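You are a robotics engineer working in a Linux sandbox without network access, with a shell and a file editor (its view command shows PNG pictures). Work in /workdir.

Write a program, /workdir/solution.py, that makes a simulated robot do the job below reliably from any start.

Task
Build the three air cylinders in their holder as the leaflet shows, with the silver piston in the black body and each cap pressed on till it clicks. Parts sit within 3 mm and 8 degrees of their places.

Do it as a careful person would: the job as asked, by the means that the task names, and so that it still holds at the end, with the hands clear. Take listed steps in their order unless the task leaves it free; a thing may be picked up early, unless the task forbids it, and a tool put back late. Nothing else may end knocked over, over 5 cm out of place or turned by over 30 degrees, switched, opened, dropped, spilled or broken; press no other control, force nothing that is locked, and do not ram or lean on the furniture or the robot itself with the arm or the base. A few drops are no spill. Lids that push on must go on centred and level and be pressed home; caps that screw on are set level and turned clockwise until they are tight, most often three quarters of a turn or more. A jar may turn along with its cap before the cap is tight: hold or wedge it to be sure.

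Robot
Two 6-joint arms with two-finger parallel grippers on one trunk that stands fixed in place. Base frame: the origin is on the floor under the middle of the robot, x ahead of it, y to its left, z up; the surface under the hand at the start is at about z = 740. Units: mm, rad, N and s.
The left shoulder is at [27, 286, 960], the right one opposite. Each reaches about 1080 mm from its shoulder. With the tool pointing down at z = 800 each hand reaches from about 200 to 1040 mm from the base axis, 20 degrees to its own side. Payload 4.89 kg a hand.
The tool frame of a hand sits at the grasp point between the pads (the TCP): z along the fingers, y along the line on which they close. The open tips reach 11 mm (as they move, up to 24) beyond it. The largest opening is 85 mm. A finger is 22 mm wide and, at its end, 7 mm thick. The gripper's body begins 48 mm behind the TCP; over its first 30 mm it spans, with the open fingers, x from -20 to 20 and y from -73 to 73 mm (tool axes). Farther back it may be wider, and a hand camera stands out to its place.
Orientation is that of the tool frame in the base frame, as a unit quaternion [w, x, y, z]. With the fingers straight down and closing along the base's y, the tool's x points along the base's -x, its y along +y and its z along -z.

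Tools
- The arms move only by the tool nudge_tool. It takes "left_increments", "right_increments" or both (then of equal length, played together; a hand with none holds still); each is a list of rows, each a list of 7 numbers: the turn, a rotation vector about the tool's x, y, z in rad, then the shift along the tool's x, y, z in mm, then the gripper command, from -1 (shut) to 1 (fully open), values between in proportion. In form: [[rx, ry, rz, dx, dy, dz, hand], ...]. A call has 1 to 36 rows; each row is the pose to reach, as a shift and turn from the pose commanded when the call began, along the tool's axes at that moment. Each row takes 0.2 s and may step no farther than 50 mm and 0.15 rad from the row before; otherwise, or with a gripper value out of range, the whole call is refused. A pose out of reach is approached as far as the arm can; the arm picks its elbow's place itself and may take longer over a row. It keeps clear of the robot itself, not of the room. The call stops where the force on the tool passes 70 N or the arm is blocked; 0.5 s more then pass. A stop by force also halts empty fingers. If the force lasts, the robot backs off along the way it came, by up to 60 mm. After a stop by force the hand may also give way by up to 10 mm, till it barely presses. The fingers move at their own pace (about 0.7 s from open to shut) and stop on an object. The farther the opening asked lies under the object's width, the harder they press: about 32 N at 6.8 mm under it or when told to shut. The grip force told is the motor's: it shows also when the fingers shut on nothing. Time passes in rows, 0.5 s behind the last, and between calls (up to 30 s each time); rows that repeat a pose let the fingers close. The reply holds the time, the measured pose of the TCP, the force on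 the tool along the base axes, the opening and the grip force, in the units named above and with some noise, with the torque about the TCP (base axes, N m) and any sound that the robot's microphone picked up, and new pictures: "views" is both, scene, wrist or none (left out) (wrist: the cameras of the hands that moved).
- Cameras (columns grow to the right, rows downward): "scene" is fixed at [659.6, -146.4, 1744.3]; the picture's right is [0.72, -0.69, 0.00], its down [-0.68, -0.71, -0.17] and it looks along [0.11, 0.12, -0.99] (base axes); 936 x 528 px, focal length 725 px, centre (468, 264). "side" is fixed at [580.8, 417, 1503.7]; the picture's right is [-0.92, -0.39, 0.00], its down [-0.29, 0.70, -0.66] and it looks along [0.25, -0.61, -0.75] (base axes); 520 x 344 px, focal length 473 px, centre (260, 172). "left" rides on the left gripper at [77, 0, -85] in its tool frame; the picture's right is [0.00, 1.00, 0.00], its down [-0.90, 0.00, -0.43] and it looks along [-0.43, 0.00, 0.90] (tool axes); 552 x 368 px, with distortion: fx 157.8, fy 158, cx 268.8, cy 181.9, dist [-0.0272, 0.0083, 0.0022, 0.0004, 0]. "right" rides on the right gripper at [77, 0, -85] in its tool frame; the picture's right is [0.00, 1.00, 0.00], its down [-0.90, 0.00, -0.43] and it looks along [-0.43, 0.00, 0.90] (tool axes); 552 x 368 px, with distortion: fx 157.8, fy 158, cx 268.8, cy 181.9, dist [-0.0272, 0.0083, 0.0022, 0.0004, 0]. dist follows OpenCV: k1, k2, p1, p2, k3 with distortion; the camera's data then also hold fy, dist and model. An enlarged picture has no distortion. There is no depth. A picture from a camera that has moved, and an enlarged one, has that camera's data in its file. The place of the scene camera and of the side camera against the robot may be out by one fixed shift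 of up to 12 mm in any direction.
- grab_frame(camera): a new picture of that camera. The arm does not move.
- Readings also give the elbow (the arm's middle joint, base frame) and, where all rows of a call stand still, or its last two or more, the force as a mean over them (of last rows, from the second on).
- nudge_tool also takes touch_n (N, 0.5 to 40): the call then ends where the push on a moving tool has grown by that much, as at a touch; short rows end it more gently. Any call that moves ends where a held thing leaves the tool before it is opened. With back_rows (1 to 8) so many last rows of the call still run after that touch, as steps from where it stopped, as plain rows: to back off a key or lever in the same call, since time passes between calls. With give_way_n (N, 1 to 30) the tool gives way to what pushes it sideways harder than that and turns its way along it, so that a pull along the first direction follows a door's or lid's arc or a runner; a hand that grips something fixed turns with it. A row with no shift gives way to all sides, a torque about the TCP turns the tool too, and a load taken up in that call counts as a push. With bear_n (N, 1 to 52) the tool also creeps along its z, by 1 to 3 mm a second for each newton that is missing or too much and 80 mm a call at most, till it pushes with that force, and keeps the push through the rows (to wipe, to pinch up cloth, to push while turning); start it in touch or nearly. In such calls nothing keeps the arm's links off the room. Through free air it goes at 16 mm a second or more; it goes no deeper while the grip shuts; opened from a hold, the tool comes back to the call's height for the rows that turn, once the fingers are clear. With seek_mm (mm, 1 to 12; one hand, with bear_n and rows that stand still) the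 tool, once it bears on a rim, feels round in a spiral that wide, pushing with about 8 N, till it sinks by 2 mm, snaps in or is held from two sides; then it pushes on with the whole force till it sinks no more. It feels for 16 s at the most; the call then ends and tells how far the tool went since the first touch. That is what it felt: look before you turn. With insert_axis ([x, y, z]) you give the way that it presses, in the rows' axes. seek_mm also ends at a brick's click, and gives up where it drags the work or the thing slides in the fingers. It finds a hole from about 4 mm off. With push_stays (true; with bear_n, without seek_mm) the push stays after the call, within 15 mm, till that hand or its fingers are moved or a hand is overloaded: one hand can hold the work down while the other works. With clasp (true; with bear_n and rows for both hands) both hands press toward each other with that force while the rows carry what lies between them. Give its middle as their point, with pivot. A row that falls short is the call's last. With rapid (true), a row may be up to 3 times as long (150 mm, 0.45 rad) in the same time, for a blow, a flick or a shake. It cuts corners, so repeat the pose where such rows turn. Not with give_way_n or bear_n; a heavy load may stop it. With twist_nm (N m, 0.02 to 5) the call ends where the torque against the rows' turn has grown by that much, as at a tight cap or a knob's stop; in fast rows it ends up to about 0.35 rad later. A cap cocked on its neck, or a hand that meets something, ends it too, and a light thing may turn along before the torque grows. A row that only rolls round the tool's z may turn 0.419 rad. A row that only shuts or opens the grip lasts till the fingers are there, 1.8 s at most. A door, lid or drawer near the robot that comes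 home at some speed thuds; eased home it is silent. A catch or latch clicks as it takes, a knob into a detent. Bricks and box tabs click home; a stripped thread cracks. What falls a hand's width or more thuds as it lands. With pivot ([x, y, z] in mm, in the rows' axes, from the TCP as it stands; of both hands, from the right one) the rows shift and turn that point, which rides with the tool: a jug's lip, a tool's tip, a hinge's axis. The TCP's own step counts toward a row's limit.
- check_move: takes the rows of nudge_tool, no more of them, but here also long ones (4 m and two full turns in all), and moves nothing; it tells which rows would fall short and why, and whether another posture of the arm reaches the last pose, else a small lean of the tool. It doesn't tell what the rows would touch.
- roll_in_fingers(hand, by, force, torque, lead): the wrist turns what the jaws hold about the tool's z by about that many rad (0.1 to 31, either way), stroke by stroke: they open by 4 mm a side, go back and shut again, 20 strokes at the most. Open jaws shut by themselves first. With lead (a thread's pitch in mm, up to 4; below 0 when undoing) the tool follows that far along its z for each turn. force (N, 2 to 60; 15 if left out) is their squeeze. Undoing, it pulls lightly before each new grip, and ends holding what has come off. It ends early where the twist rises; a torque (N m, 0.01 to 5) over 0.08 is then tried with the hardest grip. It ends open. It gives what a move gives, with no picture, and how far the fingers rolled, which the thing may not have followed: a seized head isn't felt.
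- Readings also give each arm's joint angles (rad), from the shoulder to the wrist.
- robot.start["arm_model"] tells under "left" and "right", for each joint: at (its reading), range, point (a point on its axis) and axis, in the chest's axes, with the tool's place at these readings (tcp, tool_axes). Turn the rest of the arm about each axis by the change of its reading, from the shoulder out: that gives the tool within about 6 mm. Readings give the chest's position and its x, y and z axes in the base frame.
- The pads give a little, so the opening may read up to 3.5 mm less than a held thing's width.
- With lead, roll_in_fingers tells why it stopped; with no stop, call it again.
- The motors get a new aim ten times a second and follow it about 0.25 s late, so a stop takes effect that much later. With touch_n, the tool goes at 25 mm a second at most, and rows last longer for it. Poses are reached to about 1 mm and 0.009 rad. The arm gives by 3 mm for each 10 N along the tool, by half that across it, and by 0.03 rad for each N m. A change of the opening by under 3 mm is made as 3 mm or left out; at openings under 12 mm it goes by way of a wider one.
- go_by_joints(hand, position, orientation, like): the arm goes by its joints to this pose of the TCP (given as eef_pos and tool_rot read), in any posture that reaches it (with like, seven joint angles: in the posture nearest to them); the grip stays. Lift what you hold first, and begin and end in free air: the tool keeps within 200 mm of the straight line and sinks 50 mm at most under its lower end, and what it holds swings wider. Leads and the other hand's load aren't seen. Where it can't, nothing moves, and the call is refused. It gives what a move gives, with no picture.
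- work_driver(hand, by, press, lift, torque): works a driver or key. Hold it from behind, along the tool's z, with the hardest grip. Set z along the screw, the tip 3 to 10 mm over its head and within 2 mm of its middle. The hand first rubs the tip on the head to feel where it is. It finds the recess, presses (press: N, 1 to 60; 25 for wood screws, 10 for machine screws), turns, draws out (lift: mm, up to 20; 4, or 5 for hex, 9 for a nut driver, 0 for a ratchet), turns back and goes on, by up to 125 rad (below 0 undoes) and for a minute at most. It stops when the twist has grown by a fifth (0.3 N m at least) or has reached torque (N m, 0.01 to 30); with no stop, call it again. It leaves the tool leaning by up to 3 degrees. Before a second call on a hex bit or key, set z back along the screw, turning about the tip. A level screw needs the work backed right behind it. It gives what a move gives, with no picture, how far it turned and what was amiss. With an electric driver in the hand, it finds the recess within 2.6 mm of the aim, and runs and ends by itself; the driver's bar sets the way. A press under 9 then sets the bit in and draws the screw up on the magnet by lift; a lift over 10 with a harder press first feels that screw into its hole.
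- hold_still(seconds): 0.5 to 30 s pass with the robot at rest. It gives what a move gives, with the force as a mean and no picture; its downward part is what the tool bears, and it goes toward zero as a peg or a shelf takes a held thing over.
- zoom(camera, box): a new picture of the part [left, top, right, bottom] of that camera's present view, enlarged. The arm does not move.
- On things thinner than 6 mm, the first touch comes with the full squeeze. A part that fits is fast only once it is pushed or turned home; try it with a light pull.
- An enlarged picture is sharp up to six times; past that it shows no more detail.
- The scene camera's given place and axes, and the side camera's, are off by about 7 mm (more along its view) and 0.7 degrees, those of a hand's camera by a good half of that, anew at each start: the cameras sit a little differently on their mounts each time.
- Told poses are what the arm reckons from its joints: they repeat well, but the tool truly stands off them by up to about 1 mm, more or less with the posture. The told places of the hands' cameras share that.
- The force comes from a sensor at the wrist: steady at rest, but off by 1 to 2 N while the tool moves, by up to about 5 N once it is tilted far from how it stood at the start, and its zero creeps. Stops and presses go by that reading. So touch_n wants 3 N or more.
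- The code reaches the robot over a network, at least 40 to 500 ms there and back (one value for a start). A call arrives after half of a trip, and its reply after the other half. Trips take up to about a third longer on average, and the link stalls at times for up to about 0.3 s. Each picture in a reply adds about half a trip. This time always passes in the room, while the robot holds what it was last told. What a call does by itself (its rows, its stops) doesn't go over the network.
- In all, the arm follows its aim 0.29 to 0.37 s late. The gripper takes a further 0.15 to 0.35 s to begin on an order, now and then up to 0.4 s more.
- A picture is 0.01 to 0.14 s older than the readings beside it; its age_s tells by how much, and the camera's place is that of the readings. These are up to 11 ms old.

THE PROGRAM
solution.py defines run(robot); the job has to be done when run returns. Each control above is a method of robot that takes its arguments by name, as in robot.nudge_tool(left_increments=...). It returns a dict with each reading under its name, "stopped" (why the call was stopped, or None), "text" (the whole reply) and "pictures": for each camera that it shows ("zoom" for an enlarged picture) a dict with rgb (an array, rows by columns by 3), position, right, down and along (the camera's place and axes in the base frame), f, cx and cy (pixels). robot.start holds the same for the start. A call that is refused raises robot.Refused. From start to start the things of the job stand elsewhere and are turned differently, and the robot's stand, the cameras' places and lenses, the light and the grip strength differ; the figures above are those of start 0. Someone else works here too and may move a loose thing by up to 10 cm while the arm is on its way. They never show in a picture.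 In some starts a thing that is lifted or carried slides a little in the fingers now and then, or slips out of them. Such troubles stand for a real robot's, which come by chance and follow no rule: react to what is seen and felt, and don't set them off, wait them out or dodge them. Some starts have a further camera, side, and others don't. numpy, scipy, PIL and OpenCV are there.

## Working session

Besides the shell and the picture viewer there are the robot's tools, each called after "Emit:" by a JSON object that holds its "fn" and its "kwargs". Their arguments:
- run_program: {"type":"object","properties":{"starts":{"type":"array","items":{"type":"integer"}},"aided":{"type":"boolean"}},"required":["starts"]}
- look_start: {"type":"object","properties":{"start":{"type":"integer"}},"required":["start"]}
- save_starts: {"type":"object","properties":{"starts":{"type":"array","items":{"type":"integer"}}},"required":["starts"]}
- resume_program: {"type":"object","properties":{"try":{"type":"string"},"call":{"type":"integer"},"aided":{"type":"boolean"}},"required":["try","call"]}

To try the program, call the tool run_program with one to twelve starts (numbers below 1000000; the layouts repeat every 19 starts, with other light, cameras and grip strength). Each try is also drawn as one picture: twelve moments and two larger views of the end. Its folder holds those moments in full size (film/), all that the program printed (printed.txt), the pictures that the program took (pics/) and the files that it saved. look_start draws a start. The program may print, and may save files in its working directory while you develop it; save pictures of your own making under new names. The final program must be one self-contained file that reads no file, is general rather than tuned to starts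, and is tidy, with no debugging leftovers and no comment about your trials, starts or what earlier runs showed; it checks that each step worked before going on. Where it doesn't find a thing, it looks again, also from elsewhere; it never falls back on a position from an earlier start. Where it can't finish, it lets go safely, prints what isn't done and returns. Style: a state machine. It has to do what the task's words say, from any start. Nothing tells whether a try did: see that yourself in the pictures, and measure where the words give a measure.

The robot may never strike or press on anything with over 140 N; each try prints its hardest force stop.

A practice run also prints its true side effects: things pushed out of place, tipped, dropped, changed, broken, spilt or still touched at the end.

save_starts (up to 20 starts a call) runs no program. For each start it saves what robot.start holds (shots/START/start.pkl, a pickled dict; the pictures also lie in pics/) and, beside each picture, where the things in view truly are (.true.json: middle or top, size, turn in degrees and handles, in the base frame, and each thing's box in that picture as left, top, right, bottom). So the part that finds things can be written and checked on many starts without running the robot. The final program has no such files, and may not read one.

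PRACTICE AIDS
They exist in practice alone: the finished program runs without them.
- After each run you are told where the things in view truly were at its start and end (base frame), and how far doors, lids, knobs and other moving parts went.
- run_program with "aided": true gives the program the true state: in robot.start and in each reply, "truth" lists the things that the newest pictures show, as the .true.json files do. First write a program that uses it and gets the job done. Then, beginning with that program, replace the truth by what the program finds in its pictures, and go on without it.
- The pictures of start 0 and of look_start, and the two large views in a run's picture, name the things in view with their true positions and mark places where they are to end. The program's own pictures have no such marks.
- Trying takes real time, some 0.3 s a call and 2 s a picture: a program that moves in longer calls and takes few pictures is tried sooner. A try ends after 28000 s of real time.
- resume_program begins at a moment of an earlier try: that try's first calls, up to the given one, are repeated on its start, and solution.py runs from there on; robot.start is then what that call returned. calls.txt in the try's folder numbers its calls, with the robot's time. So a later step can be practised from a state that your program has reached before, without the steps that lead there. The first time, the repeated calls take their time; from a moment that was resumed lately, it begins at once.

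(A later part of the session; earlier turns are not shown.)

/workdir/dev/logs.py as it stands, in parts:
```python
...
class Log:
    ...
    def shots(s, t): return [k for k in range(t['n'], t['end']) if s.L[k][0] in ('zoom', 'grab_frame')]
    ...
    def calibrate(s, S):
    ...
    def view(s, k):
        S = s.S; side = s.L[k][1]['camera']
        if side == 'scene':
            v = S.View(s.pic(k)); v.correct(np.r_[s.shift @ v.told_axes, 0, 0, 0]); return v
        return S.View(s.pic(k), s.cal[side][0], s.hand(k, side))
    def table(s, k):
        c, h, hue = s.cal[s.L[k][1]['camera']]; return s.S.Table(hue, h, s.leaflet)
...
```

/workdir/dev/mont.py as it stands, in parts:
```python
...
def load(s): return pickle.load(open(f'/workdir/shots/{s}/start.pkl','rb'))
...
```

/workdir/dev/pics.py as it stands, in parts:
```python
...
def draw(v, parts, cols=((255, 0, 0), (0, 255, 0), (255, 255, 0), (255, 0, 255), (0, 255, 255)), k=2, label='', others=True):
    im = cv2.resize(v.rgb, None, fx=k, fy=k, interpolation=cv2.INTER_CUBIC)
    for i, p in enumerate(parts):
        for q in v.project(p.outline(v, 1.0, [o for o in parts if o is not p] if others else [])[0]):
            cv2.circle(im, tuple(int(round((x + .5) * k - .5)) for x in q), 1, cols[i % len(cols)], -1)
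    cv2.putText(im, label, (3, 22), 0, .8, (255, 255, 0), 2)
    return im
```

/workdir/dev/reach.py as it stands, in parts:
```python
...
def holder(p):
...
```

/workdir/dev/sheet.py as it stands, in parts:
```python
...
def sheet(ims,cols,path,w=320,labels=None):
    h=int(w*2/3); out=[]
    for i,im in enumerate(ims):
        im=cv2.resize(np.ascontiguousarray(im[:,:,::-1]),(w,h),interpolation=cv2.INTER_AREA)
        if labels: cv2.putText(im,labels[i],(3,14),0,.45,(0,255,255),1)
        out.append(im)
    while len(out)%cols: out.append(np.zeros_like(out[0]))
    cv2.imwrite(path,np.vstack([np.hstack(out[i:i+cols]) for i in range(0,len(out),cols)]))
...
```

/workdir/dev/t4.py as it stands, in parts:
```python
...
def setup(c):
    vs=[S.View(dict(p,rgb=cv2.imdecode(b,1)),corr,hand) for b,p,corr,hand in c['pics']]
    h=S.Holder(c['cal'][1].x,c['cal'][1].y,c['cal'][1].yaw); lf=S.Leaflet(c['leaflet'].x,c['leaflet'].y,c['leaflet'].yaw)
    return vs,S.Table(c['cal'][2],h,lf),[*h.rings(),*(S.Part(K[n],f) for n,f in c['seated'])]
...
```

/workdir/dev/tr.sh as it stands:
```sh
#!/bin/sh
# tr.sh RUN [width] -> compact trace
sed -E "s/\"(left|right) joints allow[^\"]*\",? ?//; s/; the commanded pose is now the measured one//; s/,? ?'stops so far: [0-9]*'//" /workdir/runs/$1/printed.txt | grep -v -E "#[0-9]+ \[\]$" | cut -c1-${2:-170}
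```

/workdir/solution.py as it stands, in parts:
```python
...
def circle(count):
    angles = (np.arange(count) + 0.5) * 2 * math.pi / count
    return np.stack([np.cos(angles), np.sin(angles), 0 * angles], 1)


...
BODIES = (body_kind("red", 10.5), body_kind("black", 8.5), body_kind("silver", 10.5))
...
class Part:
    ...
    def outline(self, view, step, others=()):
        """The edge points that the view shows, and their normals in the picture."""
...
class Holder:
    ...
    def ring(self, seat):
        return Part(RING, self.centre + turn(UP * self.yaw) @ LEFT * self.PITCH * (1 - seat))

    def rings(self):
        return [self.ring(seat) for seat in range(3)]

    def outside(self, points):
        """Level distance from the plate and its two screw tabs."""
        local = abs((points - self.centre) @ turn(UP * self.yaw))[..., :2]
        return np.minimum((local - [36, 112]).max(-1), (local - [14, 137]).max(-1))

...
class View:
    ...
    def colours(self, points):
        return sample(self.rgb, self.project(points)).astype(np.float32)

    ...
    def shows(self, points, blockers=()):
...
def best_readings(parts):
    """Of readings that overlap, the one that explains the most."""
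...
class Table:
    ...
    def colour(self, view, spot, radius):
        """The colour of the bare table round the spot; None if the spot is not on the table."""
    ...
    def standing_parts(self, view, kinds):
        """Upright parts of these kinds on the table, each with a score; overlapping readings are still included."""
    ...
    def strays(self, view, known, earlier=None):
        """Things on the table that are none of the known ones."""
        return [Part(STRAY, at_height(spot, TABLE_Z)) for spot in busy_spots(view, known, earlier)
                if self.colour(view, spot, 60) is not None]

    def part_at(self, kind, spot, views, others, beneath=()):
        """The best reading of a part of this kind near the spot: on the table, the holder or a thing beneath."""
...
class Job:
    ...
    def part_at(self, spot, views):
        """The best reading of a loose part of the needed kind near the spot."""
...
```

```bash
cd /workdir; cat dev/bad.sh dev/build.sh dev/t3.py dev/t4.py dev/q1.py dev/inject.py; sh dev/bad.sh 012_start53 170 | head -70
```

```text
#!/bin/sh
sh /workdir/dev/tr.sh $1 ${2:-165} | grep -v -E "insert off|pick gap|recover $|injected|snap|press off| survey | align slid .* score (0.9|1\.)" | grep -v -E " locate .* lean 0.[0-3].* cost 1?[0-9] \[.*\] ...:(0.[89]|1\.).*PICK" | awk '/ search /{n++; if(n>1) next} !/ search /{n=0} /truth/{if(p!~/locate/) next} /verify/{if($0!~/, 0\.[0-7][0-9]?\)\]$/) next} {print; p=$0}' | sed -E 's/\.0([],)])/\1/g'
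#!/bin/sh
# build.sh [extra files...] -> solution.py
cd /workdir; cat src/a_vision.py src/b_arm.py src/c_job.py "$@" > solution.py
"""every LOCATE in the logs that had a true part of that kind in the middle of its views"""
from logs import *
import solution as S, pickle, time
K={k.name:k for _,k in S.STEPS}
def word(k): return {'cap':'cap','spring':'spring'}.get(k) or k.replace(' body',' cylinder body')
def cases(runs):
    out=[]
    for run in runs:
        g=Log(run).calibrate(S); seen=[]
        for t in g.T:
            if t['state']!='locate' or len(g.shots(t))<2: continue
            ks=g.shots(t)[:2]; vs=[g.view(k) for k in ks]
            rays=[v.axes@S.unit([(276-v.middle[0])/v.focal,(184-v.middle[1])/v.focal,1]) for v in vs]
            spot=np.mean([v.position+r*(752-v.position[2])/r[2] for v,r in zip(vs,rays)],0)
            tr=[x for k in ks for x in g.truth(k)]
            near=[x for x in tr if word(t['kind']) in x['name'] and np.linalg.norm(np.array(x['centre'])[:2]-spot[:2])<18 and not (abs(x['centre'][0]-840)<3 and x['tilt']<3)]
            seated=[S.Part(K[n],S.at_height(x['centre'],x['foot_top_z'][0])) for x in {str(x):x for x in tr}.values() for n in K if word(n) in x['name'] and abs(x['centre'][0]-840)<3 and x['tilt']<3 and g.holder.outside(np.array(x['centre']))<0]
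            key=near and (t['kind'],tuple(np.round(np.array(near[0]['centre'])/6)))
            if not near or seen.count(key)>=2: continue
            seen.append(key)
            for v in vs: v.tensors={}
            out.append(dict(run=run,n=t['n'],kind=t['kind'],spot=spot,truth=near[0],pics=[(cv2.imencode('.png',v.rgb)[1],{a:b for a,b in g.pic(k).items() if a!='rgb'},g.cal[g.L[k][1]['camera']][0],v.hand) for k,v in zip(ks,vs)],cal=g.cal[g.L[ks[0]][1]['camera']],leaflet=g.leaflet,seated=[(p.kind.name,p.foot) for p in seated]))
    return out
if __name__=='__main__':
    runs=sys.argv[2:]; c=cases(runs); pickle.dump(c,open('/workdir/out/%s.pkl'%sys.argv[1],'wb')); print(len(c),sum(x['truth']['tilt']>3 for x in c))
from logs import *
import solution as S, pickle, time
from multiprocessing import Pool
K={k.name:k for _,k in S.STEPS}
def setup(c):
    vs=[S.View(dict(p,rgb=cv2.imdecode(b,1)),corr,hand) for b,p,corr,hand in c['pics']]
    h=S.Holder(c['cal'][1].x,c['cal'][1].y,c['cal'][1].yaw); lf=S.Leaflet(c['leaflet'].x,c['leaflet'].y,c['leaflet'].yaw)
    return vs,S.Table(c['cal'][2],h,lf),[*h.rings(),*(S.Part(K[n],f) for n,f in c['seated'])]
def one(c):
    cv2.setNumThreads(1)
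    vs,T,others=setup(c); t0=time.time(); rng=np.random.default_rng(c['n'])
    spot=np.array(c['truth']['centre'])+np.r_[rng.uniform(-8,8,2),0]
    p=T.part_at(K[c['kind']],spot,vs,others); tr=c['truth']; tilt=np.degrees(p.tilt); tt=tr['tilt']
    if c['kind']=='spring': tilt,tt=min(tilt,180-tilt),min(tt,180-tt)
    err=np.linalg.norm(p.centre-tr['centre']); bad=err>2.5 or abs(tilt-tt)>6
    im=np.hstack([cv2.resize(draw(v,[p],k=2,label='%s %d'%(c['run'][-2:],c['n']))[128:608,312:792],(260,260),interpolation=cv2.INTER_AREA) for v in vs])
    return bad,tt,'%s %s #%d %-13s true %3d got %3.0f err %.1f score %.2f  %.1fs'%('BAD' if bad else '   ',c['run'][-2:],c['n'],c['kind'],tt,tilt,err,p.score,time.time()-t0),im,p.score,c['kind']
if __name__=='__main__':
    C=[c for n in sys.argv[1].split(',') for c in pickle.load(open('/workdir/out/%s.pkl'%n,'rb'))]
    if len(sys.argv)>2: C=[c for c in C if eval(sys.argv[2])]
    with Pool(2) as P: R=P.map(one,C)
    for r in R:
        if r[0] or r[1]>3: print(r[2])
    for k in K: print(k,sorted(round(r[4],2) for r in R if r[5]==k and r[1]<=3)[:5])
    sheet([r[3] for r in R if r[0] or r[1]>3][:36],'fits',3,520)
from logs import *
import solution as S
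np.set_printoptions(suppress=True,precision=1)
g=Log('012_start50').calibrate(S)
t=[t for t in g.T if t['n']==220][0]; ks=g.shots(t); vs=[g.view(k) for k in ks]; T=g.table(ks[0])
others=[*T.holder.rings(),S.Part(S.BODIES[0],T.holder.ring(0).foot),S.Part(S.BODIES[1],T.holder.ring(1).foot)]
p=T.part_at(S.BODIES[2],np.array([898,-241,750.]),vs,others); print(p.centre,np.degrees(p.tilt),p.score)
ims=[draw(v,[p]) for v in vs]
for k in (258,260,266,268):
    if g.L[k][0]=='zoom': ims.append(g.view(k).rgb)
sheet(ims,'a',2,760)
f=p.flipped(); print('lowest',p.lowest,f.lowest,S.scored(f,vs,others).score)
f=f.resting_at(S.at_height(p.centre,max(p.lowest,740))); q=S.settle(f,vs,others); print(q.centre,np.degrees(q.tilt),q.score)
for v in vs:
    gr=T.colour(v,np.array([898,-241,750.]),60); print(gr,gr is not None and (S.paint_share(q,v,gr),S.paint_share(p,v,gr)), T.hue)
    if gr is not None:
        pts=q.filling(v); print(((v.colours(pts)+4)/(gr+4)).round(2)[::6].tolist())

# ---- development: lets parts fall on purpose, to practise the recovery
_P_DROP, _P_TILT = 0.45, 0.1
_plain_align, _plain_locate = Job.align, Job.locate
def _truth(s, kind):
    r = s.robot.log[-1][2]
    word = {'cap': 'cap', 'spring': 'spring'}.get(kind.name) or kind.name.replace(' body', ' cylinder body')
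    return [(t['centre'], t.get('tilt'), t.get('yaw')) for t in r.get('truth') or [] if word in t['name']]
def _locate(s):
    try: return _plain_locate(s)
    finally:
        if getattr(s, '_dropped', None) == len(s.steps): print('      truth', _truth(s, s.kind))
def _align(s):
    if not hasattr(s, '_rng'): s._rng = np.random.default_rng(int(abs(s.robot.start['pictures']['scene']['position'][0]) * 10))
    if getattr(s, '_tried', None) != len(s.steps):
        s._tried = len(s.steps); u = s._rng.random(); arm = s.arm
        if u < _P_DROP + _P_TILT:
            s._dropped = len(s.steps); ring = arm.table.holder.ring(s.seat)
            if u < _P_DROP:
                goal = setting_pose(s.held, at_height(ring.foot, TRAVEL_Z), arm.bearing(ring.foot)); s.goal = at_height(ring.foot, 0.0)
                a, b = s.lifted(arm.aim), s.lifted(goal)
                poses = arm.aim.steps_to(a, 30) + [s.drawn_back(s.lifted(p)) for p in a.steps_to(b, 27)]
                k = min(int(s._rng.integers(1, 8)), len(poses) - 1); poses = (poses + [poses[-1]] * 3)[:k + 3]
            else:
                spot = s.free_spots()[int(s._rng.integers(0, 6))][1]
                goal = Pose(spot, arm.bearing(spot) + s._rng.uniform(-.8, .8), s._rng.uniform(.75, 1.0))
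                goal = s.lifted(goal); s.travel(goal); poses = [goal.shifted(UP * -s._rng.uniform(15, 40))] * 5; k = 2
            rows = [[*Rotation.from_matrix(arm.aim_axes.T @ p.axes).as_rotvec().tolist(), *((p.position - arm.aim.position) @ arm.aim_axes).tolist(),
                     2 * (arm.opening if i < k else s.kind.grip_width + 25) / 85 - 1] for i, p in enumerate(poses)]
            r = s.robot.nudge_tool(**{arm.side + '_increments': rows}); arm.read(r); arm.follow_aim(poses, True); arm.play([arm.aim])
            print('      INJECT drop of', s.kind.name, 'row', k, 'near', poses[k].position.round(), 'lean %.1f' % poses[k].lean)
            raise Setback('injected')
    return _plain_align(s)
Job.align, Job.locate = _align, _locate
_plain_run = run
def run(robot):
    try: _plain_run(robot)
    finally: print('\n' * 3000)
    6 #1 red body0 find_holder 
   44 #4 red body0 calibrate [([-3.3, -1.7, -3.8], [839.6, -59.7]), ([0.4, 0.2, -3.7], [840.3, -60.8])]
      INJECT drop of silver body row 3 near [889. -31. 844.] lean 0.2
  227 #110 silver body2 align slid [-0.19 -0.18  0.39] tilt 0.0 score 0.70 goal [ 0.39 -0.15  0.02]
  274 #134 silver piston1 locate left lean 0.10 yaw -0.17 cost 6 [976. 260. 760.] spi:0.79 -> PICK
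      INJECT drop of silver piston row 2 near [975. 260. 857.] lean 0.1
  324 #162 silver piston1 locate left lean 0.40 yaw 0.80 cost 53 [1001.  284.  747.] spi/97:0.72 -> PICK
      truth [([1001, 284, 747], 95, -42)]
  347 #170 silver piston1 set_down [670. 209. 747.] spi/95:0.70 yaw -0.33 lean 0.43
  352 #174 silver piston1 locate left lean 0.00 yaw -1.90 cost 63 [672. 210. 743.] spi/96:0.61 LENGTHWISE -> PICK
      truth [([671, 209, 747], 95, -107)]
  378 #182 silver piston1 set_down [730.  29. 748.] spi/90:0.70 yaw -0.53 lean 0.00
  383 #186 silver piston1 locate left lean 0.60 yaw -2.11 cost 26 [728.  30. 746.] spi/96:0.72 -> PICK
      truth [([728, 30, 747], 95, -28)]
  407 #194 silver piston1 set_down [730.  29. 760.] spi:0.70 yaw -1.73 lean -1.07
  432 #207 silver piston1 align slid [-0.43 -0.28 -0.26] tilt -0.1 score 0.84 goal [-0.45  0.94  0.37]
      INJECT drop of black piston row 7 near [ 844. -154.  857.] lean 0.0
  501 #248 black piston2 locate right lean 0.60 yaw 1.76 cost 23 [ 860. -238.  748.] bpi/98:0.72 -> PICK
      truth [([839, 11, 774], 0, 39), ([860, -238, 748], 99, -47)]
  527 #256 black piston2 set_down [ 670. -331.  760.] bpi:0.70 yaw 0.15 lean -1.11
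      INJECT drop of spring row 3 near [ 885. -165.  838.] lean 0.0
  604 #305 spring0 locate right lean 0.20 yaw 1.87 cost 56 [ 883. -158.  749.] ssp:1.02 -> PICK
      truth [([658, 113, 748], 0, -36), ([890, -90, 748], 0, -113), ([883, -157, 748], 0, -124)]
Setback in pick: the fingers met something on their way to the spring
  640 #328 spring0 locate right lean 0.00 yaw -0.08 cost 61 [ 883. -158.  749.] ssp:1.04 -> PICK
      truth [([658, 113, 748], 0, -36), ([890, -90, 748], 0, -113), ([883, -157, 748], 0, -124)]
Setback in pick: the fingers met something on their way to the spring
  674 #351 spring0 locate right lean 0.55 yaw 0.05 cost 62 [ 883. -157.  749.] ssp:1.02 -> PICK
      truth [([658, 113, 748], 0, -36), ([890, -90, 748], 0, -113), ([883, -157, 748], 0, -124)]
  705 #367 spring1 locate right lean 0.05 yaw 0.01 cost 14 [ 801. -105.  750.] uth:0.00 -> CHOOSE
  713 #371 spring1 locate right lean 0.05 yaw -0.06 cost 26 [879. -16. 750.] uth:0.00 -> CHOOSE
      INJECT drop of cap row 2 near [646.  56. 836.] lean 0.0
  924 #487  finish 
All three cylinders are built, and each cap clicked.
wall 2188 cpu 261
```

```bash
cd /workdir; sh dev/bad.sh 012_start55 170 | grep -v '^$' | head -60; echo ------; sh dev/bad.sh 012_start50 150 | grep -v '^$' | head -70
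```

```text
    6 #1 red body0 find_holder 
   46 #4 red body0 calibrate [([2.2, -5.4, 7.7], [839.3, -109.6]), ([0.9, -2.8, -2], [839.8, -110.7])]
      INJECT drop of red body row 1 near [859. 109. 821.] lean 0.0
      INJECT drop of black body row 7 near [825. -93. 843.] lean -0.0
      INJECT drop of silver body row 4 near [ 816. -173.  843.] lean 0.0
  345 #171 silver body2 locate right lean 0.00 yaw 0.30 cost 4 [ 816. -173.  772.] sbo/0:0.89 -> PICK
      truth [([816, -173, 772], 0, 49)]
  373 #179 silver body2 set_down [ 670. -261.  752.] sbo:0.70 yaw 0.26 lean -0.00
  456 #217 silver piston1 locate left lean 0.40 yaw -0.44 cost 24 [1009.  119.  760.] spi:0.77 -> PICK
      INJECT drop of silver piston row 7 near [926.  19. 859.] lean 0.4
  509 #247 silver piston1 locate left lean 0.60 yaw -0.89 cost 21 [920.  52. 747.] spi/95:0.78 -> PICK
      truth [([921, 51, 747], 95, -130)]
  533 #255 silver piston1 set_down [670.  69. 760.] spi:0.70 yaw -1.72 lean -1.06
  560 #268 silver piston1 align slid [-0.18 -0.08 -0.16] tilt -0.0 score 0.86 goal [0.01 0.09 0.6 ]
      INJECT drop of black piston row 3 near [ 706. -121.  857.] lean -0.0
  622 #305 black piston2 locate right lean 0.60 yaw 2.20 cost 25 [ 721. -127.  748.] bpi/99:0.66 -> PICK
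      truth [([721, -127, 748], 99, 27), ([839, -41, 774], 0, -179)]
  649 #313 black piston2 set_down [ 670. -261.  760.] bpi:0.70 yaw 0.66 lean -1.13
      INJECT drop of spring row 4 near [ 817. -334.  837.] lean -0.0
  729 #363 spring0 locate right lean -0.90 yaw 1.82 cost 21 [ 814. -324.  748.] ssp/90:0.68 -> PICK
      truth [([1024, 174, 748], 0, 173), ([685, -396, 748], 0, -105), ([815, -323, 747], 90, -167)]
  754 #371 spring0 set_down [ 670. -291.  747.] ssp:0.70 yaw 0.21 lean 0.67
      INJECT drop of spring row 2 near [ 700. -291.  817.] lean 0.8
  832 #422 spring1 locate right lean -0.90 yaw 0.88 cost 20 [ 710. -292.  747.] ssp/90:0.59 -> PICK
      truth [([1024, 174, 748], 0, 173), ([840, -41, 768], 0, -82), ([710, -291, 747], 90, 137)]
  853 #430 spring1 set_down [ 670. -291.  747.] ssp:0.70 yaw 0.21 lean 0.67
  896 #451 spring2 locate left lean 0.35 yaw -0.25 cost 21 [1023.  175.  748.] ssp:1.02 -> PICK
      INJECT drop of spring row 7 near [956.  59. 840.] lean 0.3
  939 #481 spring2 locate right lean 0.50 yaw 0.83 cost 40 [904.  43. 747.] ssp/90:0.76 off -8 -> PICK
      truth [([903, 42, 747], 90, 134), ([840, -41, 768], 0, -82), ([840, -110, 768], 180, -158)]
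  961 #489 spring2 set_down [670.   9. 747.] ssp:0.70 yaw -0.59 lean -1.07
      INJECT drop of cap row 7 near [ 868. -144.  836.] lean 0.0
      INJECT drop of cap row 4 near [ 904. -102.  839.] lean 0.2
 1195 #619  finish 
All three cylinders are built, and each cap clicked.
wall 2692 cpu 308
------
    5 #1 red body0 find_holder 
   43 #4 red body0 calibrate [([-0.3, -1.1, 5.8], [840.3, -160.5]), ([-5, -8.1, -8.9], [840.2, -159.9])]
Setback in pick: the red body is no longer where it was
      INJECT drop of red body row 4 near [ 898. -142.  843.] lean 0.1
      INJECT drop of black body row 5 near [878. -92. 845.] lean 0.2
  289 #144 black body1 locate right lean 0.60 yaw -0.30 cost 78 [956. -74. 752.] bbo/180:0.91 -> PICK
      truth [([956, -74, 752], 180, 14)]
  321 #153 black body1 set_down [ 670. -160.  760.] bbo/90:0.70 yaw 2.00 lean -0.97
  328 #158 black body1 locate right lean 0.60 yaw 2.01 cost 18 [ 667. -162.  759.] bbo/91:0.80 -> PICK
      truth [([666, -162, 760], 90, -155)]
  358 #166 black body1 set_down [ 670. -400.  752.] bbo:0.70 yaw 0.03 lean -0.99
      INJECT drop of silver body row 7 near [ 840. -230.  843.] lean -0.0
  456 #220 silver body2 locate right lean 0.00 yaw 0.47 cost 23 [ 898. -241.  750.] uth:0.00 -> CHOOSE
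      truth [([896, -237, 757], 165, -94)]
  474 #224 silver body2 locate right lean 0.00 yaw -0.04 cost 23 [ 881. -116.  750.] uth:0.00 -> CHOOSE
      truth [([896, -237, 757], 165, -94)]
  487 #228 silver body2 search cca:0.94 cca:0.94 cca:0.80 ssp:0.98 bpi:0.85 spi:0.89 ssp:0.89 ssp:0.60 bpi:0.50 ssp:0.47 | strays [ 881. -116.] [ 898.
  542 #238 silver body2 locate right lean -1.00 yaw 2.11 cost 62 [ 889. -250.  773.] sbo/155:0.64 off -8 -> CHOOSE
      truth [([896, -237, 757], 165, -94)]
  556 #242 silver body2 search cca:0.95 cca:0.90 cca:0.80 ssp:0.98 bpi:0.85 bpi:0.84 ssp:0.90 ssp:0.86 spi:0.80 ssp:0.42 | strays [ 881. -116.] [ 898.
  599 #248 silver body2 locate right lean 0.60 yaw -0.01 cost 15 [ 594. -433.  762.] sbo/89:0.67 -> CHOOSE
      truth [([896, -237, 757], 165, -94)]
  610 #252 silver body2 locate right lean 0.60 yaw 0.00 cost 15 [ 594. -265.  755.] sbo/89:0.61 -> CHOOSE
      truth [([896, -237, 757], 165, -94)]
  621 #256 silver body2 search cca:0.95 cca:0.90 cca:0.88 bpi:0.90 bpi:0.85 ssp:0.90 ssp:0.86 spi:0.80 ssp:0.72 spi:0.53 ssp:0.42 | strays [ 881. -116
  644 #261 silver body2 locate left lean 0.10 yaw -1.57 cost 15 [766. 195. 767.] sbo/66:0.81 -> CHOOSE
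      truth [([896, -237, 757], 165, -94)]
  652 #265 silver body2 search cca:0.95 cca:0.90 cca:0.88 bpi:0.90 bpi:0.85 ssp:0.90 ssp:0.86 spi:0.80 ssp:0.72 spi:0.53 ssp:0.42 | strays [ 881. -116
  672 #269 silver body2 locate left lean 0.10 yaw -1.57 cost 15 [628. 196. 765.] sbo/66:0.88 -> CHOOSE
      truth [([896, -237, 757], 165, -94)]
  687 #273 silver body2 search cca:0.95 cca:0.89 cca:0.88 bpi:0.90 ssp:0.90 ssp:0.86 spi:0.80 bpi:0.69 ssp:0.72 spi:0.53 ssp:0.42 | strays [ 881. -116
  726 #284 silver body2 locate right lean 0.40 yaw -1.57 cost 48 [ 586. -613.  761.] sbo/80:0.67 -> CHOOSE
      truth [([896, -237, 757], 165, -94)]
  735 #288 silver body2 search cca:0.93 cca:0.89 cca:0.88 bpi:0.90 sbo/128:0.62 ssp:0.90 ssp:0.86 spi:0.80 bpi:0.69 ssp:0.72 spi:0.53 ssp:0.42 | stray
  746 #290 silver body2 locate right lean 0.60 yaw -0.00 cost 421 [1049. -728.  760.] sbo/128:0.62 LENGTHWISE off -8 -> CHOOSE
      truth [([896, -237, 757], 165, -94)]
  760 #294 silver body2 search cca:0.93 cca:0.89 cca:0.88 bpi:0.90 ssp:0.90 ssp:0.86 spi:0.80 bpi:0.69 ssp:0.72 spi:0.53 ssp:0.42 | strays [ 881. -116
Setback in choose: no silver body is within sight and reach
  824 #319 silver body2 locate right lean 0.00 yaw 0.47 cost 25 [ 897. -241.  750.] uth:0.00 -> CHOOSE
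      truth [([896, -237, 757], 165, -94)]
  839 #323 silver body2 locate right lean 0.00 yaw 0.09 cost 23 [ 881. -116.  750.] uth:0.00 -> CHOOSE
      truth [([896, -237, 757], 165, -94)]
  857 #327 silver body2 search cca:0.94 cca:0.94 cca:0.80 bpi:0.90 bpi:0.84 spi:0.90 ssp:0.93 ssp:0.89 ssp:0.78 | strays [ 881. -116.] [ 897. -241.]
  902 #340 silver body2 locate left lean 0.10 yaw -1.57 cost 15 [793. 198. 761.] sbo/66:0.69 -> CHOOSE
      truth [([896, -237, 757], 165, -94)]
  912 #344 silver body2 search cca:0.94 cca:0.94 cca:0.80 bpi:0.90 bpi:0.84 spi:0.90 ssp:0.93 ssp:0.89 ssp:0.78 | strays [ 881. -116.] [ 897. -241.]
  943 #350 silver body2 locate left lean 0.00 yaw -0.01 cost 50 [627. 196. 765.] sbo/66:0.82 LENGTHWISE -> CHOOSE
      truth [([896, -237, 757], 165, -94)]
  959 #354 silver body2 search cca:0.94 cca:0.83 cca:0.80 bpi:0.90 spi:0.90 ssp:0.93 ssp:0.89 ssp:0.78 bpi:0.57 | strays [ 881. -116.] [ 897. -241.]
 1012 #365 silver body2 locate right lean -0.20 yaw 0.88 cost 53 [ 888. -248.  775.] sbo/150:0.69 -> CHOOSE
      truth [([896, -237, 757], 165, -94)]
 1026 #369 silver body2 search cca:0.92 cca:0.91 cca:0.80 bpi:0.82 ssp:0.88 spi:0.85 ssp:0.82 bpi:0.57 ssp:0.61 | strays [ 881. -116.] [ 897. -241.]
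 1055 #375 silver body2 locate right lean 0.60 yaw -0.00 cost 15 [ 594. -435.  758.] sbo/89:0.70 -> CHOOSE
      truth [([896, -237, 757], 165, -94)]
 1064 #379 silver body2 search cca:0.95 cca:0.92 cca:0.90 bpi:0.87 ssp:0.88 spi:0.85 ssp:0.82 bpi:0.57 spi:0.51 spi:0.49 | strays [ 881. -116.] [ 897.
Setback in choose: no silver body is within sight and reach
 1116 #403 silver body2 locate right lean 0.00 yaw 0.47 cost 23 [ 897. -241.  750.] uth:0.00 -> CHOOSE
      truth [([896, -237, 757], 165, -94)]
 1134 #407 silver body2 locate right lean 0.00 yaw 0.09 cost 23 [ 881. -116.  750.] uth:0.00 -> CHOOSE
      truth [([896, -237, 757], 165, -94)]
 1149 #411 silver body2 search cca:0.94 cca:0.92 cca:0.81 bpi:0.90 bpi:0.85 spi:0.90 ssp:0.91 ssp:0.90 ssp:0.78 | strays [ 881. -116.] [ 897. -241.]
 1164 #415 silver body2 locate right lean 0.30 yaw -1.57 cost 52 [ 594. -612.  769.] sbo/88:0.61 LENGTHWISE -> CHOOSE
      truth [([896, -237, 757], 165, -94)]
 1173 #419 silver body2 search cca:0.94 cca:0.92 cca:0.81 bpi:0.90 bpi:0.85 spi:0.90 ssp:0.91 ssp:0.90 ssp:0.78 | strays [ 881. -116.] [ 897. -241.]
 1193 #423 silver body2 locate right lean 0.60 yaw -0.02 cost 15 [ 595. -431.  767.] sbo/91:0.66 -> CHOOSE
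      truth [([896, -237, 757], 165, -94)]
 1202 #427 silver body2 search cca:0.94 cca:0.92 cca:0.89 bpi:0.90 bpi:0.85 spi:0.90 ssp:0.90 ssp:0.82 ssp:0.53 | strays [ 881. -116.] [ 897. -241.]
 1236 #433 silver body2 locate right lean -0.20 yaw 0.87 cost 53 [ 887. -249.  775.] sbo/150:0.90 -> CHOOSE
      truth [([896, -237, 757], 165, -94)]
 1250 #437 silver body2 search cca:0.94 cca:0.94 cca:0.89 bpi:0.85 spi:0.90 ssp:0.90 ssp:0.82 bpi:0.54 ssp:0.53 | strays [ 881. -116.] [ 897. -241.]
```

```bash
cd /workdir/dev; cat logs.py; python t3.py c9 012_start50 012_start53 012_start55; python t4.py c9
```

```text
import pickle, cv2, numpy as np, sys, re
sys.path[:0] = ['/workdir', '/workdir/dev']
from scipy.spatial.transform import Rotation as Rot
from pics import sheet, draw
class Log:
    def __init__(s, run):
        s.run = run; s.L = pickle.load(open('/workdir/runs/%s/log.pkl' % run, 'rb')); s.cal = {}
        s.T = []
        for l in open('/workdir/runs/%s/printed.txt' % run):
            m = re.match(r'\s*(\d+) #(\d+) (.*?)(\d?) (find_holder|calibrate|survey|search|locate|pick|set_down|align|insert|press|verify|recover|skip|finish)(.*)', l)
            if m: s.T.append(dict(n=int(m[2]), kind=m[3], seat=int(m[4] or 0), state=m[5], info=m[6].strip()))
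        for a, b in zip(s.T, s.T[1:] + [dict(n=len(s.L))]): a['end'] = b['n']
    def pic(s, k):
        p = dict(next(iter(s.L[k][2]['pictures'].values()))); p['rgb'] = cv2.imdecode(p['rgb'], 1); return p
    def shots(s, t): return [k for k in range(t['n'], t['end']) if s.L[k][0] in ('zoom', 'grab_frame')]
    def hand(s, k, side):
        while side + '_eef_pos' not in s.L[k][2]: k -= 1
        r = s.L[k][2]; q = r[side + '_tool_rot']
        return np.array(r[side + '_eef_pos']), Rot.from_quat([*q[1:], q[0]]).as_matrix(), r[side + '_finger_gap']
    def calibrate(s, S):
        v = S.View(s.pic(s.shots(s.T[0])[0])); s.scene_holder, _ = S.find_holder(v, S.WORK_AREA.mean(0), np.ptp(S.WORK_AREA, axis=0) / 2 - 70, 2, S.spread(0.5, 0.035))
        leaflet = S.find_leaflet(v, s.scene_holder); ks = s.shots(s.T[1])
        for side in ('left', 'right'):
            views = [S.View(s.pic(k), np.zeros(6), s.hand(k, side)) for k in ks if s.L[k][1]['camera'] == side]
            c, h = S.refine_camera(views, S.find_holder(views[0], s.scene_holder.centre[:2], (45, 45), 1, [s.scene_holder.yaw])[0])
            s.cal[side] = (c, h, np.median([S.table_hue(v, h) for v in views], 0))
        s.holder = h; s.shift = h.centre - s.scene_holder.centre
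        s.leaflet = S.replace(leaflet, x=leaflet.x + s.shift[0], y=leaflet.y + s.shift[1]); s.S = S
        return s
    def view(s, k):
        S = s.S; side = s.L[k][1]['camera']
        if side == 'scene':
            v = S.View(s.pic(k)); v.correct(np.r_[s.shift @ v.told_axes, 0, 0, 0]); return v
        return S.View(s.pic(k), s.cal[side][0], s.hand(k, side))
    def table(s, k):
        c, h, hue = s.cal[s.L[k][1]['camera']]; return s.S.Table(hue, h, s.leaflet)
    def truth(s, k): return s.L[k][2].get('truth') or []
60 14
    50 #144 black body    true 180 got 180 err 0.4 score 0.91  4.5s
    50 #158 black body    true  90 got  91 err 0.8 score 0.80  4.3s
BAD 50 #220 silver body   true 165 got  15 err 0.4 score 0.38  8.2s
BAD 50 #319 silver body   true 165 got  15 err 0.3 score 0.48  9.1s
    53 #162 silver piston true  95 got  97 err 0.5 score 0.72  3.2s
    53 #174 silver piston true  95 got  96 err 1.0 score 0.62  3.2s
    53 #186 silver piston true  95 got  96 err 1.3 score 0.72  3.1s
    53 #248 black piston  true  99 got  98 err 0.5 score 0.71  3.8s
    55 #247 silver piston true  95 got  95 err 0.9 score 0.77  3.0s
    55 #305 black piston  true  99 got  99 err 0.6 score 0.67  3.6s
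BAD 55 #363 spring        true  90 got  90 err 3.9 score 0.51  0.6s
    55 #422 spring        true  90 got  90 err 0.8 score 0.61  0.5s
    55 #481 spring        true  90 got  90 err 1.7 score 0.58  0.5s
red body [0.96, 0.97, 0.97, 0.97, 0.98]
black body [0.86, 0.87, 0.9, 0.91, 0.91]
silver body [0.86, 0.86, 0.86, 0.88, 0.89]
black piston [0.92, 0.94, 0.94, 0.94, 0.95]
silver piston [0.77, 0.78, 0.87, 0.88]
spring [0.83, 0.97, 0.99, 1.0, 1.02]
cap [0.91, 0.95, 0.95, 0.95, 0.96]
```

```bash
cd /workdir/dev; python q1.py; cat pics.py
```

```text
[ 896.4 -237.2  757. ] 14.715354530907934 0.37877182490612493
lowest 739.9233249204351 740.0200448918534 0.941696113074205
[ 896.4 -237.2  756.9] 165.27318132280752 0.9469964664310955
[156. 139. 106.] (0.37037037037037035, 0.6944444444444444) [ 0.1 -0.3]
[[1.0099999904632568, 0.9700000286102295, 1.100000023841858], [1.3200000524520874, 1.3200000524520874, 1.5399999618530273], [0.6399999856948853, 0.6800000071525574, 0.8199999928474426], [1.3899999856948853, 1.3600000143051147, 1.5700000524520874], [0.3499999940395355, 0.4099999964237213, 0.5699999928474426], [1.399999976158142, 1.3600000143051147, 1.559999942779541], [1.559999942779541, 1.6799999475479126, 2.069999933242798], [1.3300000429153442, 1.309999942779541, 1.5399999618530273], [1.090000033378601, 1.059999942779541, 1.2100000381469727], [1.399999976158142, 1.3700000047683716, 1.5800000429153442], [0.7200000286102295, 0.7400000095367432, 0.8999999761581421], [1.3899999856948853, 1.3600000143051147, 1.559999942779541], [1.4500000476837158, 1.409999966621399, 1.6100000143051147], [1.3600000143051147, 1.3300000429153442, 1.5499999523162842], [1.4500000476837158, 1.409999966621399, 1.6200000047683716], [1.3600000143051147, 1.340000033378601, 1.5499999523162842], [1.4500000476837158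, 1.409999966621399, 1.6100000143051147], [1.3700000047683716, 1.350000023841858, 1.5499999523162842]]
[166. 149. 111.] (0.4398148148148148, 0.625) [ 0.1 -0.3]
[[0.75, 0.7699999809265137, 0.949999988079071], [1.3600000143051147, 1.309999942779541, 1.5499999523162842], [0.4699999988079071, 0.5299999713897705, 0.6899999976158142], [1.3899999856948853, 1.350000023841858, 1.590000033378601], [0.36000001430511475, 0.4099999964237213, 0.5799999833106995], [1.399999976158142, 1.350000023841858, 1.590000033378601], [1.0, 0.9200000166893005, 1.0199999809265137], [1.3799999952316284, 1.350000023841858, 1.5800000429153442], [0.5600000023841858, 0.5899999737739563, 0.7699999809265137], [1.3899999856948853, 1.350000023841858, 1.5700000524520874], [0.4399999976158142, 0.5, 0.6499999761581421], [1.3899999856948853, 1.350000023841858, 1.5700000524520874], [1.350000023841858, 1.309999942779541, 1.5199999809265137], [1.3899999856948853, 1.350000023841858, 1.5800000429153442], [1.350000023841858, 1.2899999618530273, 1.5], [1.3899999856948853, 1.3600000143051147, 1.600000023841858], [1.350000023841858, 1.2999999523162842, 1.5199999809265137], [1.3899999856948853, 1.350000023841858, 1.5800000429153442]]
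import json, glob, os, numpy as np, cv2
def pic(path):
    d = json.load(open(path.replace('.png', '.json')))
    d['rgb'] = cv2.imread(path)[..., ::-1].copy()
    return d
def allpics(run):
    return sorted(glob.glob('/workdir/runs/%s/pics/*.png' % run))
def sheet(imgs, name, cols=3, w=552):
    imgs = [cv2.resize(i, (w, int(w * i.shape[0] / i.shape[1])), interpolation=cv2.INTER_AREA) for i in imgs]
    h = max(i.shape[0] for i in imgs)
    rows = -(-len(imgs) // cols)
    out = np.zeros((rows * h, cols * w, 3), np.uint8)
    for k, i in enumerate(imgs):
        out[k // cols * h:k // cols * h + i.shape[0], k % cols * w:k % cols * w + w] = i
    cv2.imwrite('/workdir/out/%s.png' % name, out[..., ::-1])
def by_call(run):
    """call number (as in the trace) -> picture path, for runs without a log"""
    calls = [l.split() for l in open('/workdir/runs/%s/calls.txt' % run)]
    nums = [int(c[0]) for c in calls if c[3] in ('zoom', 'grab_frame')]
    ps = [p for p in allpics(run) if not os.path.basename(p).startswith('000_')]
    assert len(ps) == len(nums), (len(ps), len(nums))
    return dict(zip(nums, ps))
import re
def trace(run):
    out = []
    for l in open('/workdir/runs/%s/printed.txt' % run):
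        m = re.match(r'\s*(\d+) #(\d+) (.*?)(\d?) (find_holder|calibrate|survey|search|locate|pick|align|insert|press|verify|recover|skip|finish)(.*)', l)
        if m: out.append(dict(n=int(m[2]), kind=m[3], seat=int(m[4] or 0), state=m[5], info=m[6].strip()))
    return out
class Offline:
    """hand views of a run that has no log"""
    def __init__(s, S, run):
        s.S, s.run, s.B, s.T = S, run, by_call(run), trace(run)
        s.lens = pic('/workdir/runs/%s/pics/000_left.png' % run)
        v = S.View(pic(s.B[3])); s.holder, _ = S.find_holder(v, S.WORK_AREA.mean(0), np.ptp(S.WORK_AREA, axis=0) / 2, 2, S.spread(0.5, 0.035))
        s.leaflet = S.find_leaflet(v, s.holder); s.cal = {}; s.scene_holder = s.holder
        ks = [k for k in sorted(s.B) if k > 3][:10]
        for side, kk in (('left', ks[:5]), ('right', ks[5:])):
            views = [s.view(k, None, 85) for k in kk]
            c, h = S.refine_camera(views, s.holder)
            s.cal[side] = (c, h, np.median([S.table_hue(v, h) for v in views], 0))
        s.holder = h
        s.leaflet = S.replace(s.leaflet, x=s.leaflet.x + h.x - s.scene_holder.x, y=s.leaflet.y + h.y - s.scene_holder.y)
    def view(s, k, side, gap):
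        S = s.S; p = pic(s.B[k]); v = S.View(p)
        cam = np.array([[0, 1, 0], [-0.9025, 0, -0.4306], [-0.4306, 0, 0.9025]]).T
        axes = v.told_axes @ cam.T; pos = v.told_position - axes @ [77, 0, -85]
        return S.View(p, s.cal[side][0] if side else np.zeros(6), (pos, axes, gap))
    def first(s, n): return min(k for k in s.B if k >= n)
def draw(v, parts, cols=((255, 0, 0), (0, 255, 0), (255, 255, 0), (255, 0, 255), (0, 255, 255)), k=2, label='', others=True):
    im = cv2.resize(v.rgb, None, fx=k, fy=k, interpolation=cv2.INTER_CUBIC)
    for i, p in enumerate(parts):
        for q in v.project(p.outline(v, 1.0, [o for o in parts if o is not p] if others else [])[0]):
            cv2.circle(im, tuple(int(round((x + .5) * k - .5)) for x in q), 1, cols[i % len(cols)], -1)
    cv2.putText(im, label, (3, 22), 0, .8, (255, 255, 0), 2)
    return im
```

```bash
cd /workdir/dev; cat > q2.py <<'EOF'
from logs import *
import solution as S
np.set_printoptions(suppress=True,precision=2)
K={k.name:k for _,k in S.STEPS}
from t4 import setup
seen=set()
for n in ('c7','c8','c9'):
  for c in pickle.load(open('/workdir/out/%s.pkl'%n,'rb')):
    if c['kind']!='silver body' or (c['run'],c['truth']['tilt']>3) in seen: continue
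    seen.add((c['run'],c['truth']['tilt']>3))
    vs,T,others=setup(c); v=vs[0]; g=T.colour(v,c['spot'],60)
    if g is None: continue
    ctr=np.array(c['truth']['centre'],float)
    pts=np.vstack([ctr+S.circle(24)*18+[0,0,12]])
    r=(v.colours(pts)+4)/(g+4)
    print(c['run'],c['truth']['tilt'],g,np.median(r,0))
EOF
python q2.py; ls ../shots | head -50
```

```text
007_start30 0 [194. 172. 128.] [1.09 0.97 1.02]
007_start31 0 [151. 147. 124.] [1.27 1.16 1.22]
007_start32 0 [193.5 182.  142.5] [1.04 0.94 1.01]
007_start33 0 [170.  164.  131.5] [1.1  1.01 1.07]
007_start34 0 [219. 197. 153.] [1.15 1.11 1.22]
007_start35 0 [178.  171.5 139. ] [0.99 0.89 0.94]
007_start35 180 [168. 160. 128.] [0.96 0.91 0.97]
008_start30 0 [208. 184. 138.] [1.09 0.98 1.03]
008_start31 0 [159. 156. 132.] [1.27 1.15 1.22]
008_start34 0 [190. 169. 131.] [1.24 1.13 1.22]
012_start50 0 [152.  138.5 104.5] [1.29 1.18 1.28]
012_start50 165 [158.5 142.  102. ] [1.21 1.2  1.5 ]
012_start53 0 [164. 154. 115.] [1.26 1.16 1.29]
012_start55 0 [178.5 160.  121. ] [1.16 1.07 1.16]
0
1
10
11
12
13
14
15
16
17
18
2
3
4
5
6
7
8
9
```

```bash
cd /workdir/dev; cat > q3.py <<'EOF'
from logs import *
import solution as S
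from multiprocessing import Pool
np.set_printoptions(suppress=True,precision=1)
g=Log('012_start50').calibrate(S)
others=[*g.holder.rings(),S.Part(S.BODIES[0],g.holder.ring(0).foot),S.Part(S.BODIES[1],g.holder.ring(1).foot)]
ts=[t for t in g.T if t['state']=='search' and t['n']<320]
ks=[k for t in ts for k in g.shots(t)]
def one(k):
    cv2.setNumThreads(1)
    v=g.view(k); T=g.table(k); out=[]
    known=[p for p in S.best_readings(T.standing_parts(v,[S.BODIES[2],S.BLACK_PISTON,S.SILVER_PISTON,S.SPRING,S.CAP])) if p.score>S.SURE]+[S.Part(S.STACK,g.holder.ring(i).foot) for i in (0,1)]
    st=[s for s in T.strays(v,known) if g.holder.outside(s.foot)>0]
    ps=[]
    for s in st:
        p=T.part_at(S.BODIES[2],s.centre,[v],others)
        out.append('%d stray %s -> %s tilt %.0f low %.0f score %.2f n %d shown %.2f'%(k,s.centre,p.centre,np.degrees(p.tilt),p.lowest,p.score,len(p.outline(v,1,others)[0]),v.shows(p.centre+S.circle(12)*20).mean()))
        ps.append(p)
    return out,(draw(v,ps,k=1,label=str(k)) if any(p.score>0.5 for p in ps) else None)
with Pool(2) as P: R=P.map(one,ks)
for o,_ in R:
    for l in o: print(l)
sheet([im for _,im in R if im is not None],'a',3,520)
EOF
time python q3.py
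```

```text
Still running in the background as job /tmp/bash_jobs.1000/f0c827ea231f (pid 6621).
```

```bash
cat /tmp/bash_jobs.1000/f0c827ea231f/stdout /tmp/bash_jobs.1000/f0c827ea231f/stderr; ps aux | grep q3 | head; nproc
```

```text
agent     6651  0.0  0.0   4320  2652 ?        S    22:02   0:00 grep q3
2
```

```bash
kill -- -$(cat /tmp/bash_jobs.1000/f0c827ea231f/pid); cd /workdir/dev; sed -i 's/^from multiprocessing import Pool/from multiprocessing import Pool\ncv2.setNumThreads(0)/; s/^    cv2.setNumThreads(1)//' q3.py; time timeout 400 python q3.py
```

```text
229 stray [ 769.7 -333.9  750. ] -> [ 761.8 -342.9  760.5] tilt 99 low 739 score 0.36 n 106 shown 0.42
229 stray [ 880.  -107.7  750. ] -> [ 880.7 -101.8  773.2] tilt 68 low 750 score 0.21 n 151 shown 0.75
229 stray [ 930.3 -367.5  750. ] -> [ 943.8 -372.2  760.6] tilt 85 low 739 score 0.36 n 137 shown 0.33
231 stray [ 748.9 -108.9  750. ] -> [ 752.3 -103.   759.3] tilt 77 low 737 score 0.13 n 224 shown 1.00
233 stray [ 879.4 -116.3  750. ] -> [ 862.2 -115.7  771.5] tilt 83 low 750 score 0.19 n 217 shown 1.00
233 stray [ 974.8 -230.5  750. ] -> [ 975.  -247.9  765.8] tilt 53 low 742 score 0.57 n 241 shown 1.00
235 stray [ 708.1 -306.3  750. ] -> [ 693.  -309.2  757.9] tilt 169 low 742 score 0.50 n 87 shown 0.33
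235 stray [ 765.9 -339.8  750. ] -> [ 766.6 -346.9  762.5] tilt 137 low 740 score 0.07 n 229 shown 1.00
237 stray [ 878.6 -257.   750. ] -> [ 888.7 -250.3  772.7] tilt 155 low 753 score 0.64 n 150 shown 0.75
237 stray [ 900.2 -444.1  750. ] -> [ 906.5 -450.4  757.4] tilt 148 low 736 score 0.07 n 173 shown 1.00
243 stray [604.1 -67.  750. ] -> [594.2 -61.3 764.3] tilt 88 low 744 score 0.53 n 241 shown 0.83
243 stray [672.2 -28.6 750. ] -> [668.6 -16.9 759.6] tilt 153 low 740 score 0.19 n 158 shown 0.75
243 stray [668.1 -80.8 750. ] -> [675.  -79.1 759.2] tilt 66 low 736 score 0.12 n 390 shown 1.00
243 stray [ 687.8 -279.1  750. ] -> [ 684.7 -282.7  758.9] tilt 16 low 741 score 0.28 n 216 shown 0.58
243 stray [ 739.9 -106.3  750. ] -> [ 748.6 -103.6  760.7] tilt 104 low 738 score 0.33 n 149 shown 0.67
245 stray [ 921.5 -230.3  750. ] -> [ 934.4 -249.3  767.8] tilt 131 low 744 score 0.07 n 93 shown 0.50
247 stray [ 599.7 -454.7  750. ] -> [ 594.2 -432.9  761.6] tilt 89 low 741 score 0.67 n 241 shown 0.83
247 stray [ 606.  -275.6  750. ] -> [ 593.9 -265.2  755.4] tilt 89 low 735 score 0.61 n 220 shown 0.83
247 stray [ 687.5 -315.4  750. ] -> [ 680.8 -302.3  760.2] tilt 157 low 741 score 0.06 n 181 shown 1.00
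247 stray [ 755.7 -338.8  750. ] -> [ 761.9 -345.2  771.5] tilt 120 low 748 score 0.47 n 94 shown 0.33
257 stray [ 924.7 -447.3  750. ] -> [ 905.8 -441.9  759.3] tilt 97 low 738 score 0.15 n 120 shown 0.50
257 stray [1015.3 -488.9  750. ] -> [1010.6 -498.3  758. ] tilt 90 low 738 score 0.01 n 144 shown 0.50
260 stray [765.1 186.7 750. ] -> [765.7 195.3 766.7] tilt 66 low 743 score 0.81 n 155 shown 0.58
266 stray [982.9 186.4 750. ] -> [986.1 196.4 763.3] tilt 65 low 740 score 0.59 n 213 shown 1.00
268 stray [625.6 181.2 750. ] -> [628.5 195.7 765.3] tilt 66 low 742 score 0.88 n 149 shown 0.50
268 stray [665.5   3.7 750. ] -> [664.1  -4.4 758.9] tilt 158 low 740 score 0.05 n 179 shown 1.00
268 stray [679.3 118.1 750. ] -> [686.7 123.6 748. ] tilt 12 low 732 score 0.29 n 338 shown 1.00
277 stray [ 909.9 -473.4  750. ] -> [ 908.3 -464.9  758.8] tilt 145 low 737 score 0.17 n 176 shown 0.92
280 stray [1046.  186.  750.] -> [1043.1  195.8  762.8] tilt 62 low 739 score 0.54 n 232 shown 0.92
283 stray [ 599.9 -606.4  750. ] -> [ 585.8 -612.7  761.1] tilt 80 low 739 score 0.67 n 139 shown 0.67
289 stray [ 923.6 -478.1  750. ] -> [ 918.3 -464.5  760.8] tilt 105 low 738 score 0.52 n 74 shown 0.42
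289 stray [1056.  -717.6  750. ] -> [1044.2 -726.7  762.1] tilt 51 low 739 score 0.65 n 110 shown 0.50
296 stray [750.2 194.2 750. ] -> [754.7 185.6 761.4] tilt 82 low 740 score 0.37 n 186 shown 0.92
296 stray [798.7 293.3 750. ] -> [809.8 308.8 761.1] tilt 75 low 738 score 0.36 n 241 shown 1.00
298 stray [896.4 193.9 750. ] -> [897.8 185.7 761.8] tilt 82 low 740 score 0.50 n 241 shown 1.00
298 stray [868.8 296.8 750. ] -> [867.9 312.5 760. ] tilt 75 low 737 score 0.36 n 241 shown 1.00
300 stray [619.6 199.3 750. ] -> [628.7 183.6 763.8] tilt 89 low 743 score 0.49 n 206 shown 0.75
300 stray [710.4 311.7 750. ] -> [728.3 306.  759.7] tilt 69 low 736 score 0.45 n 186 shown 1.00
302 stray [1058.1  195.1  750. ] -> [1055.5  185.9  757.9] tilt 81 low 736 score 0.52 n 241 shown 1.00
real	0m53.183s
user	1m34.796s
sys	0m0.968s
```

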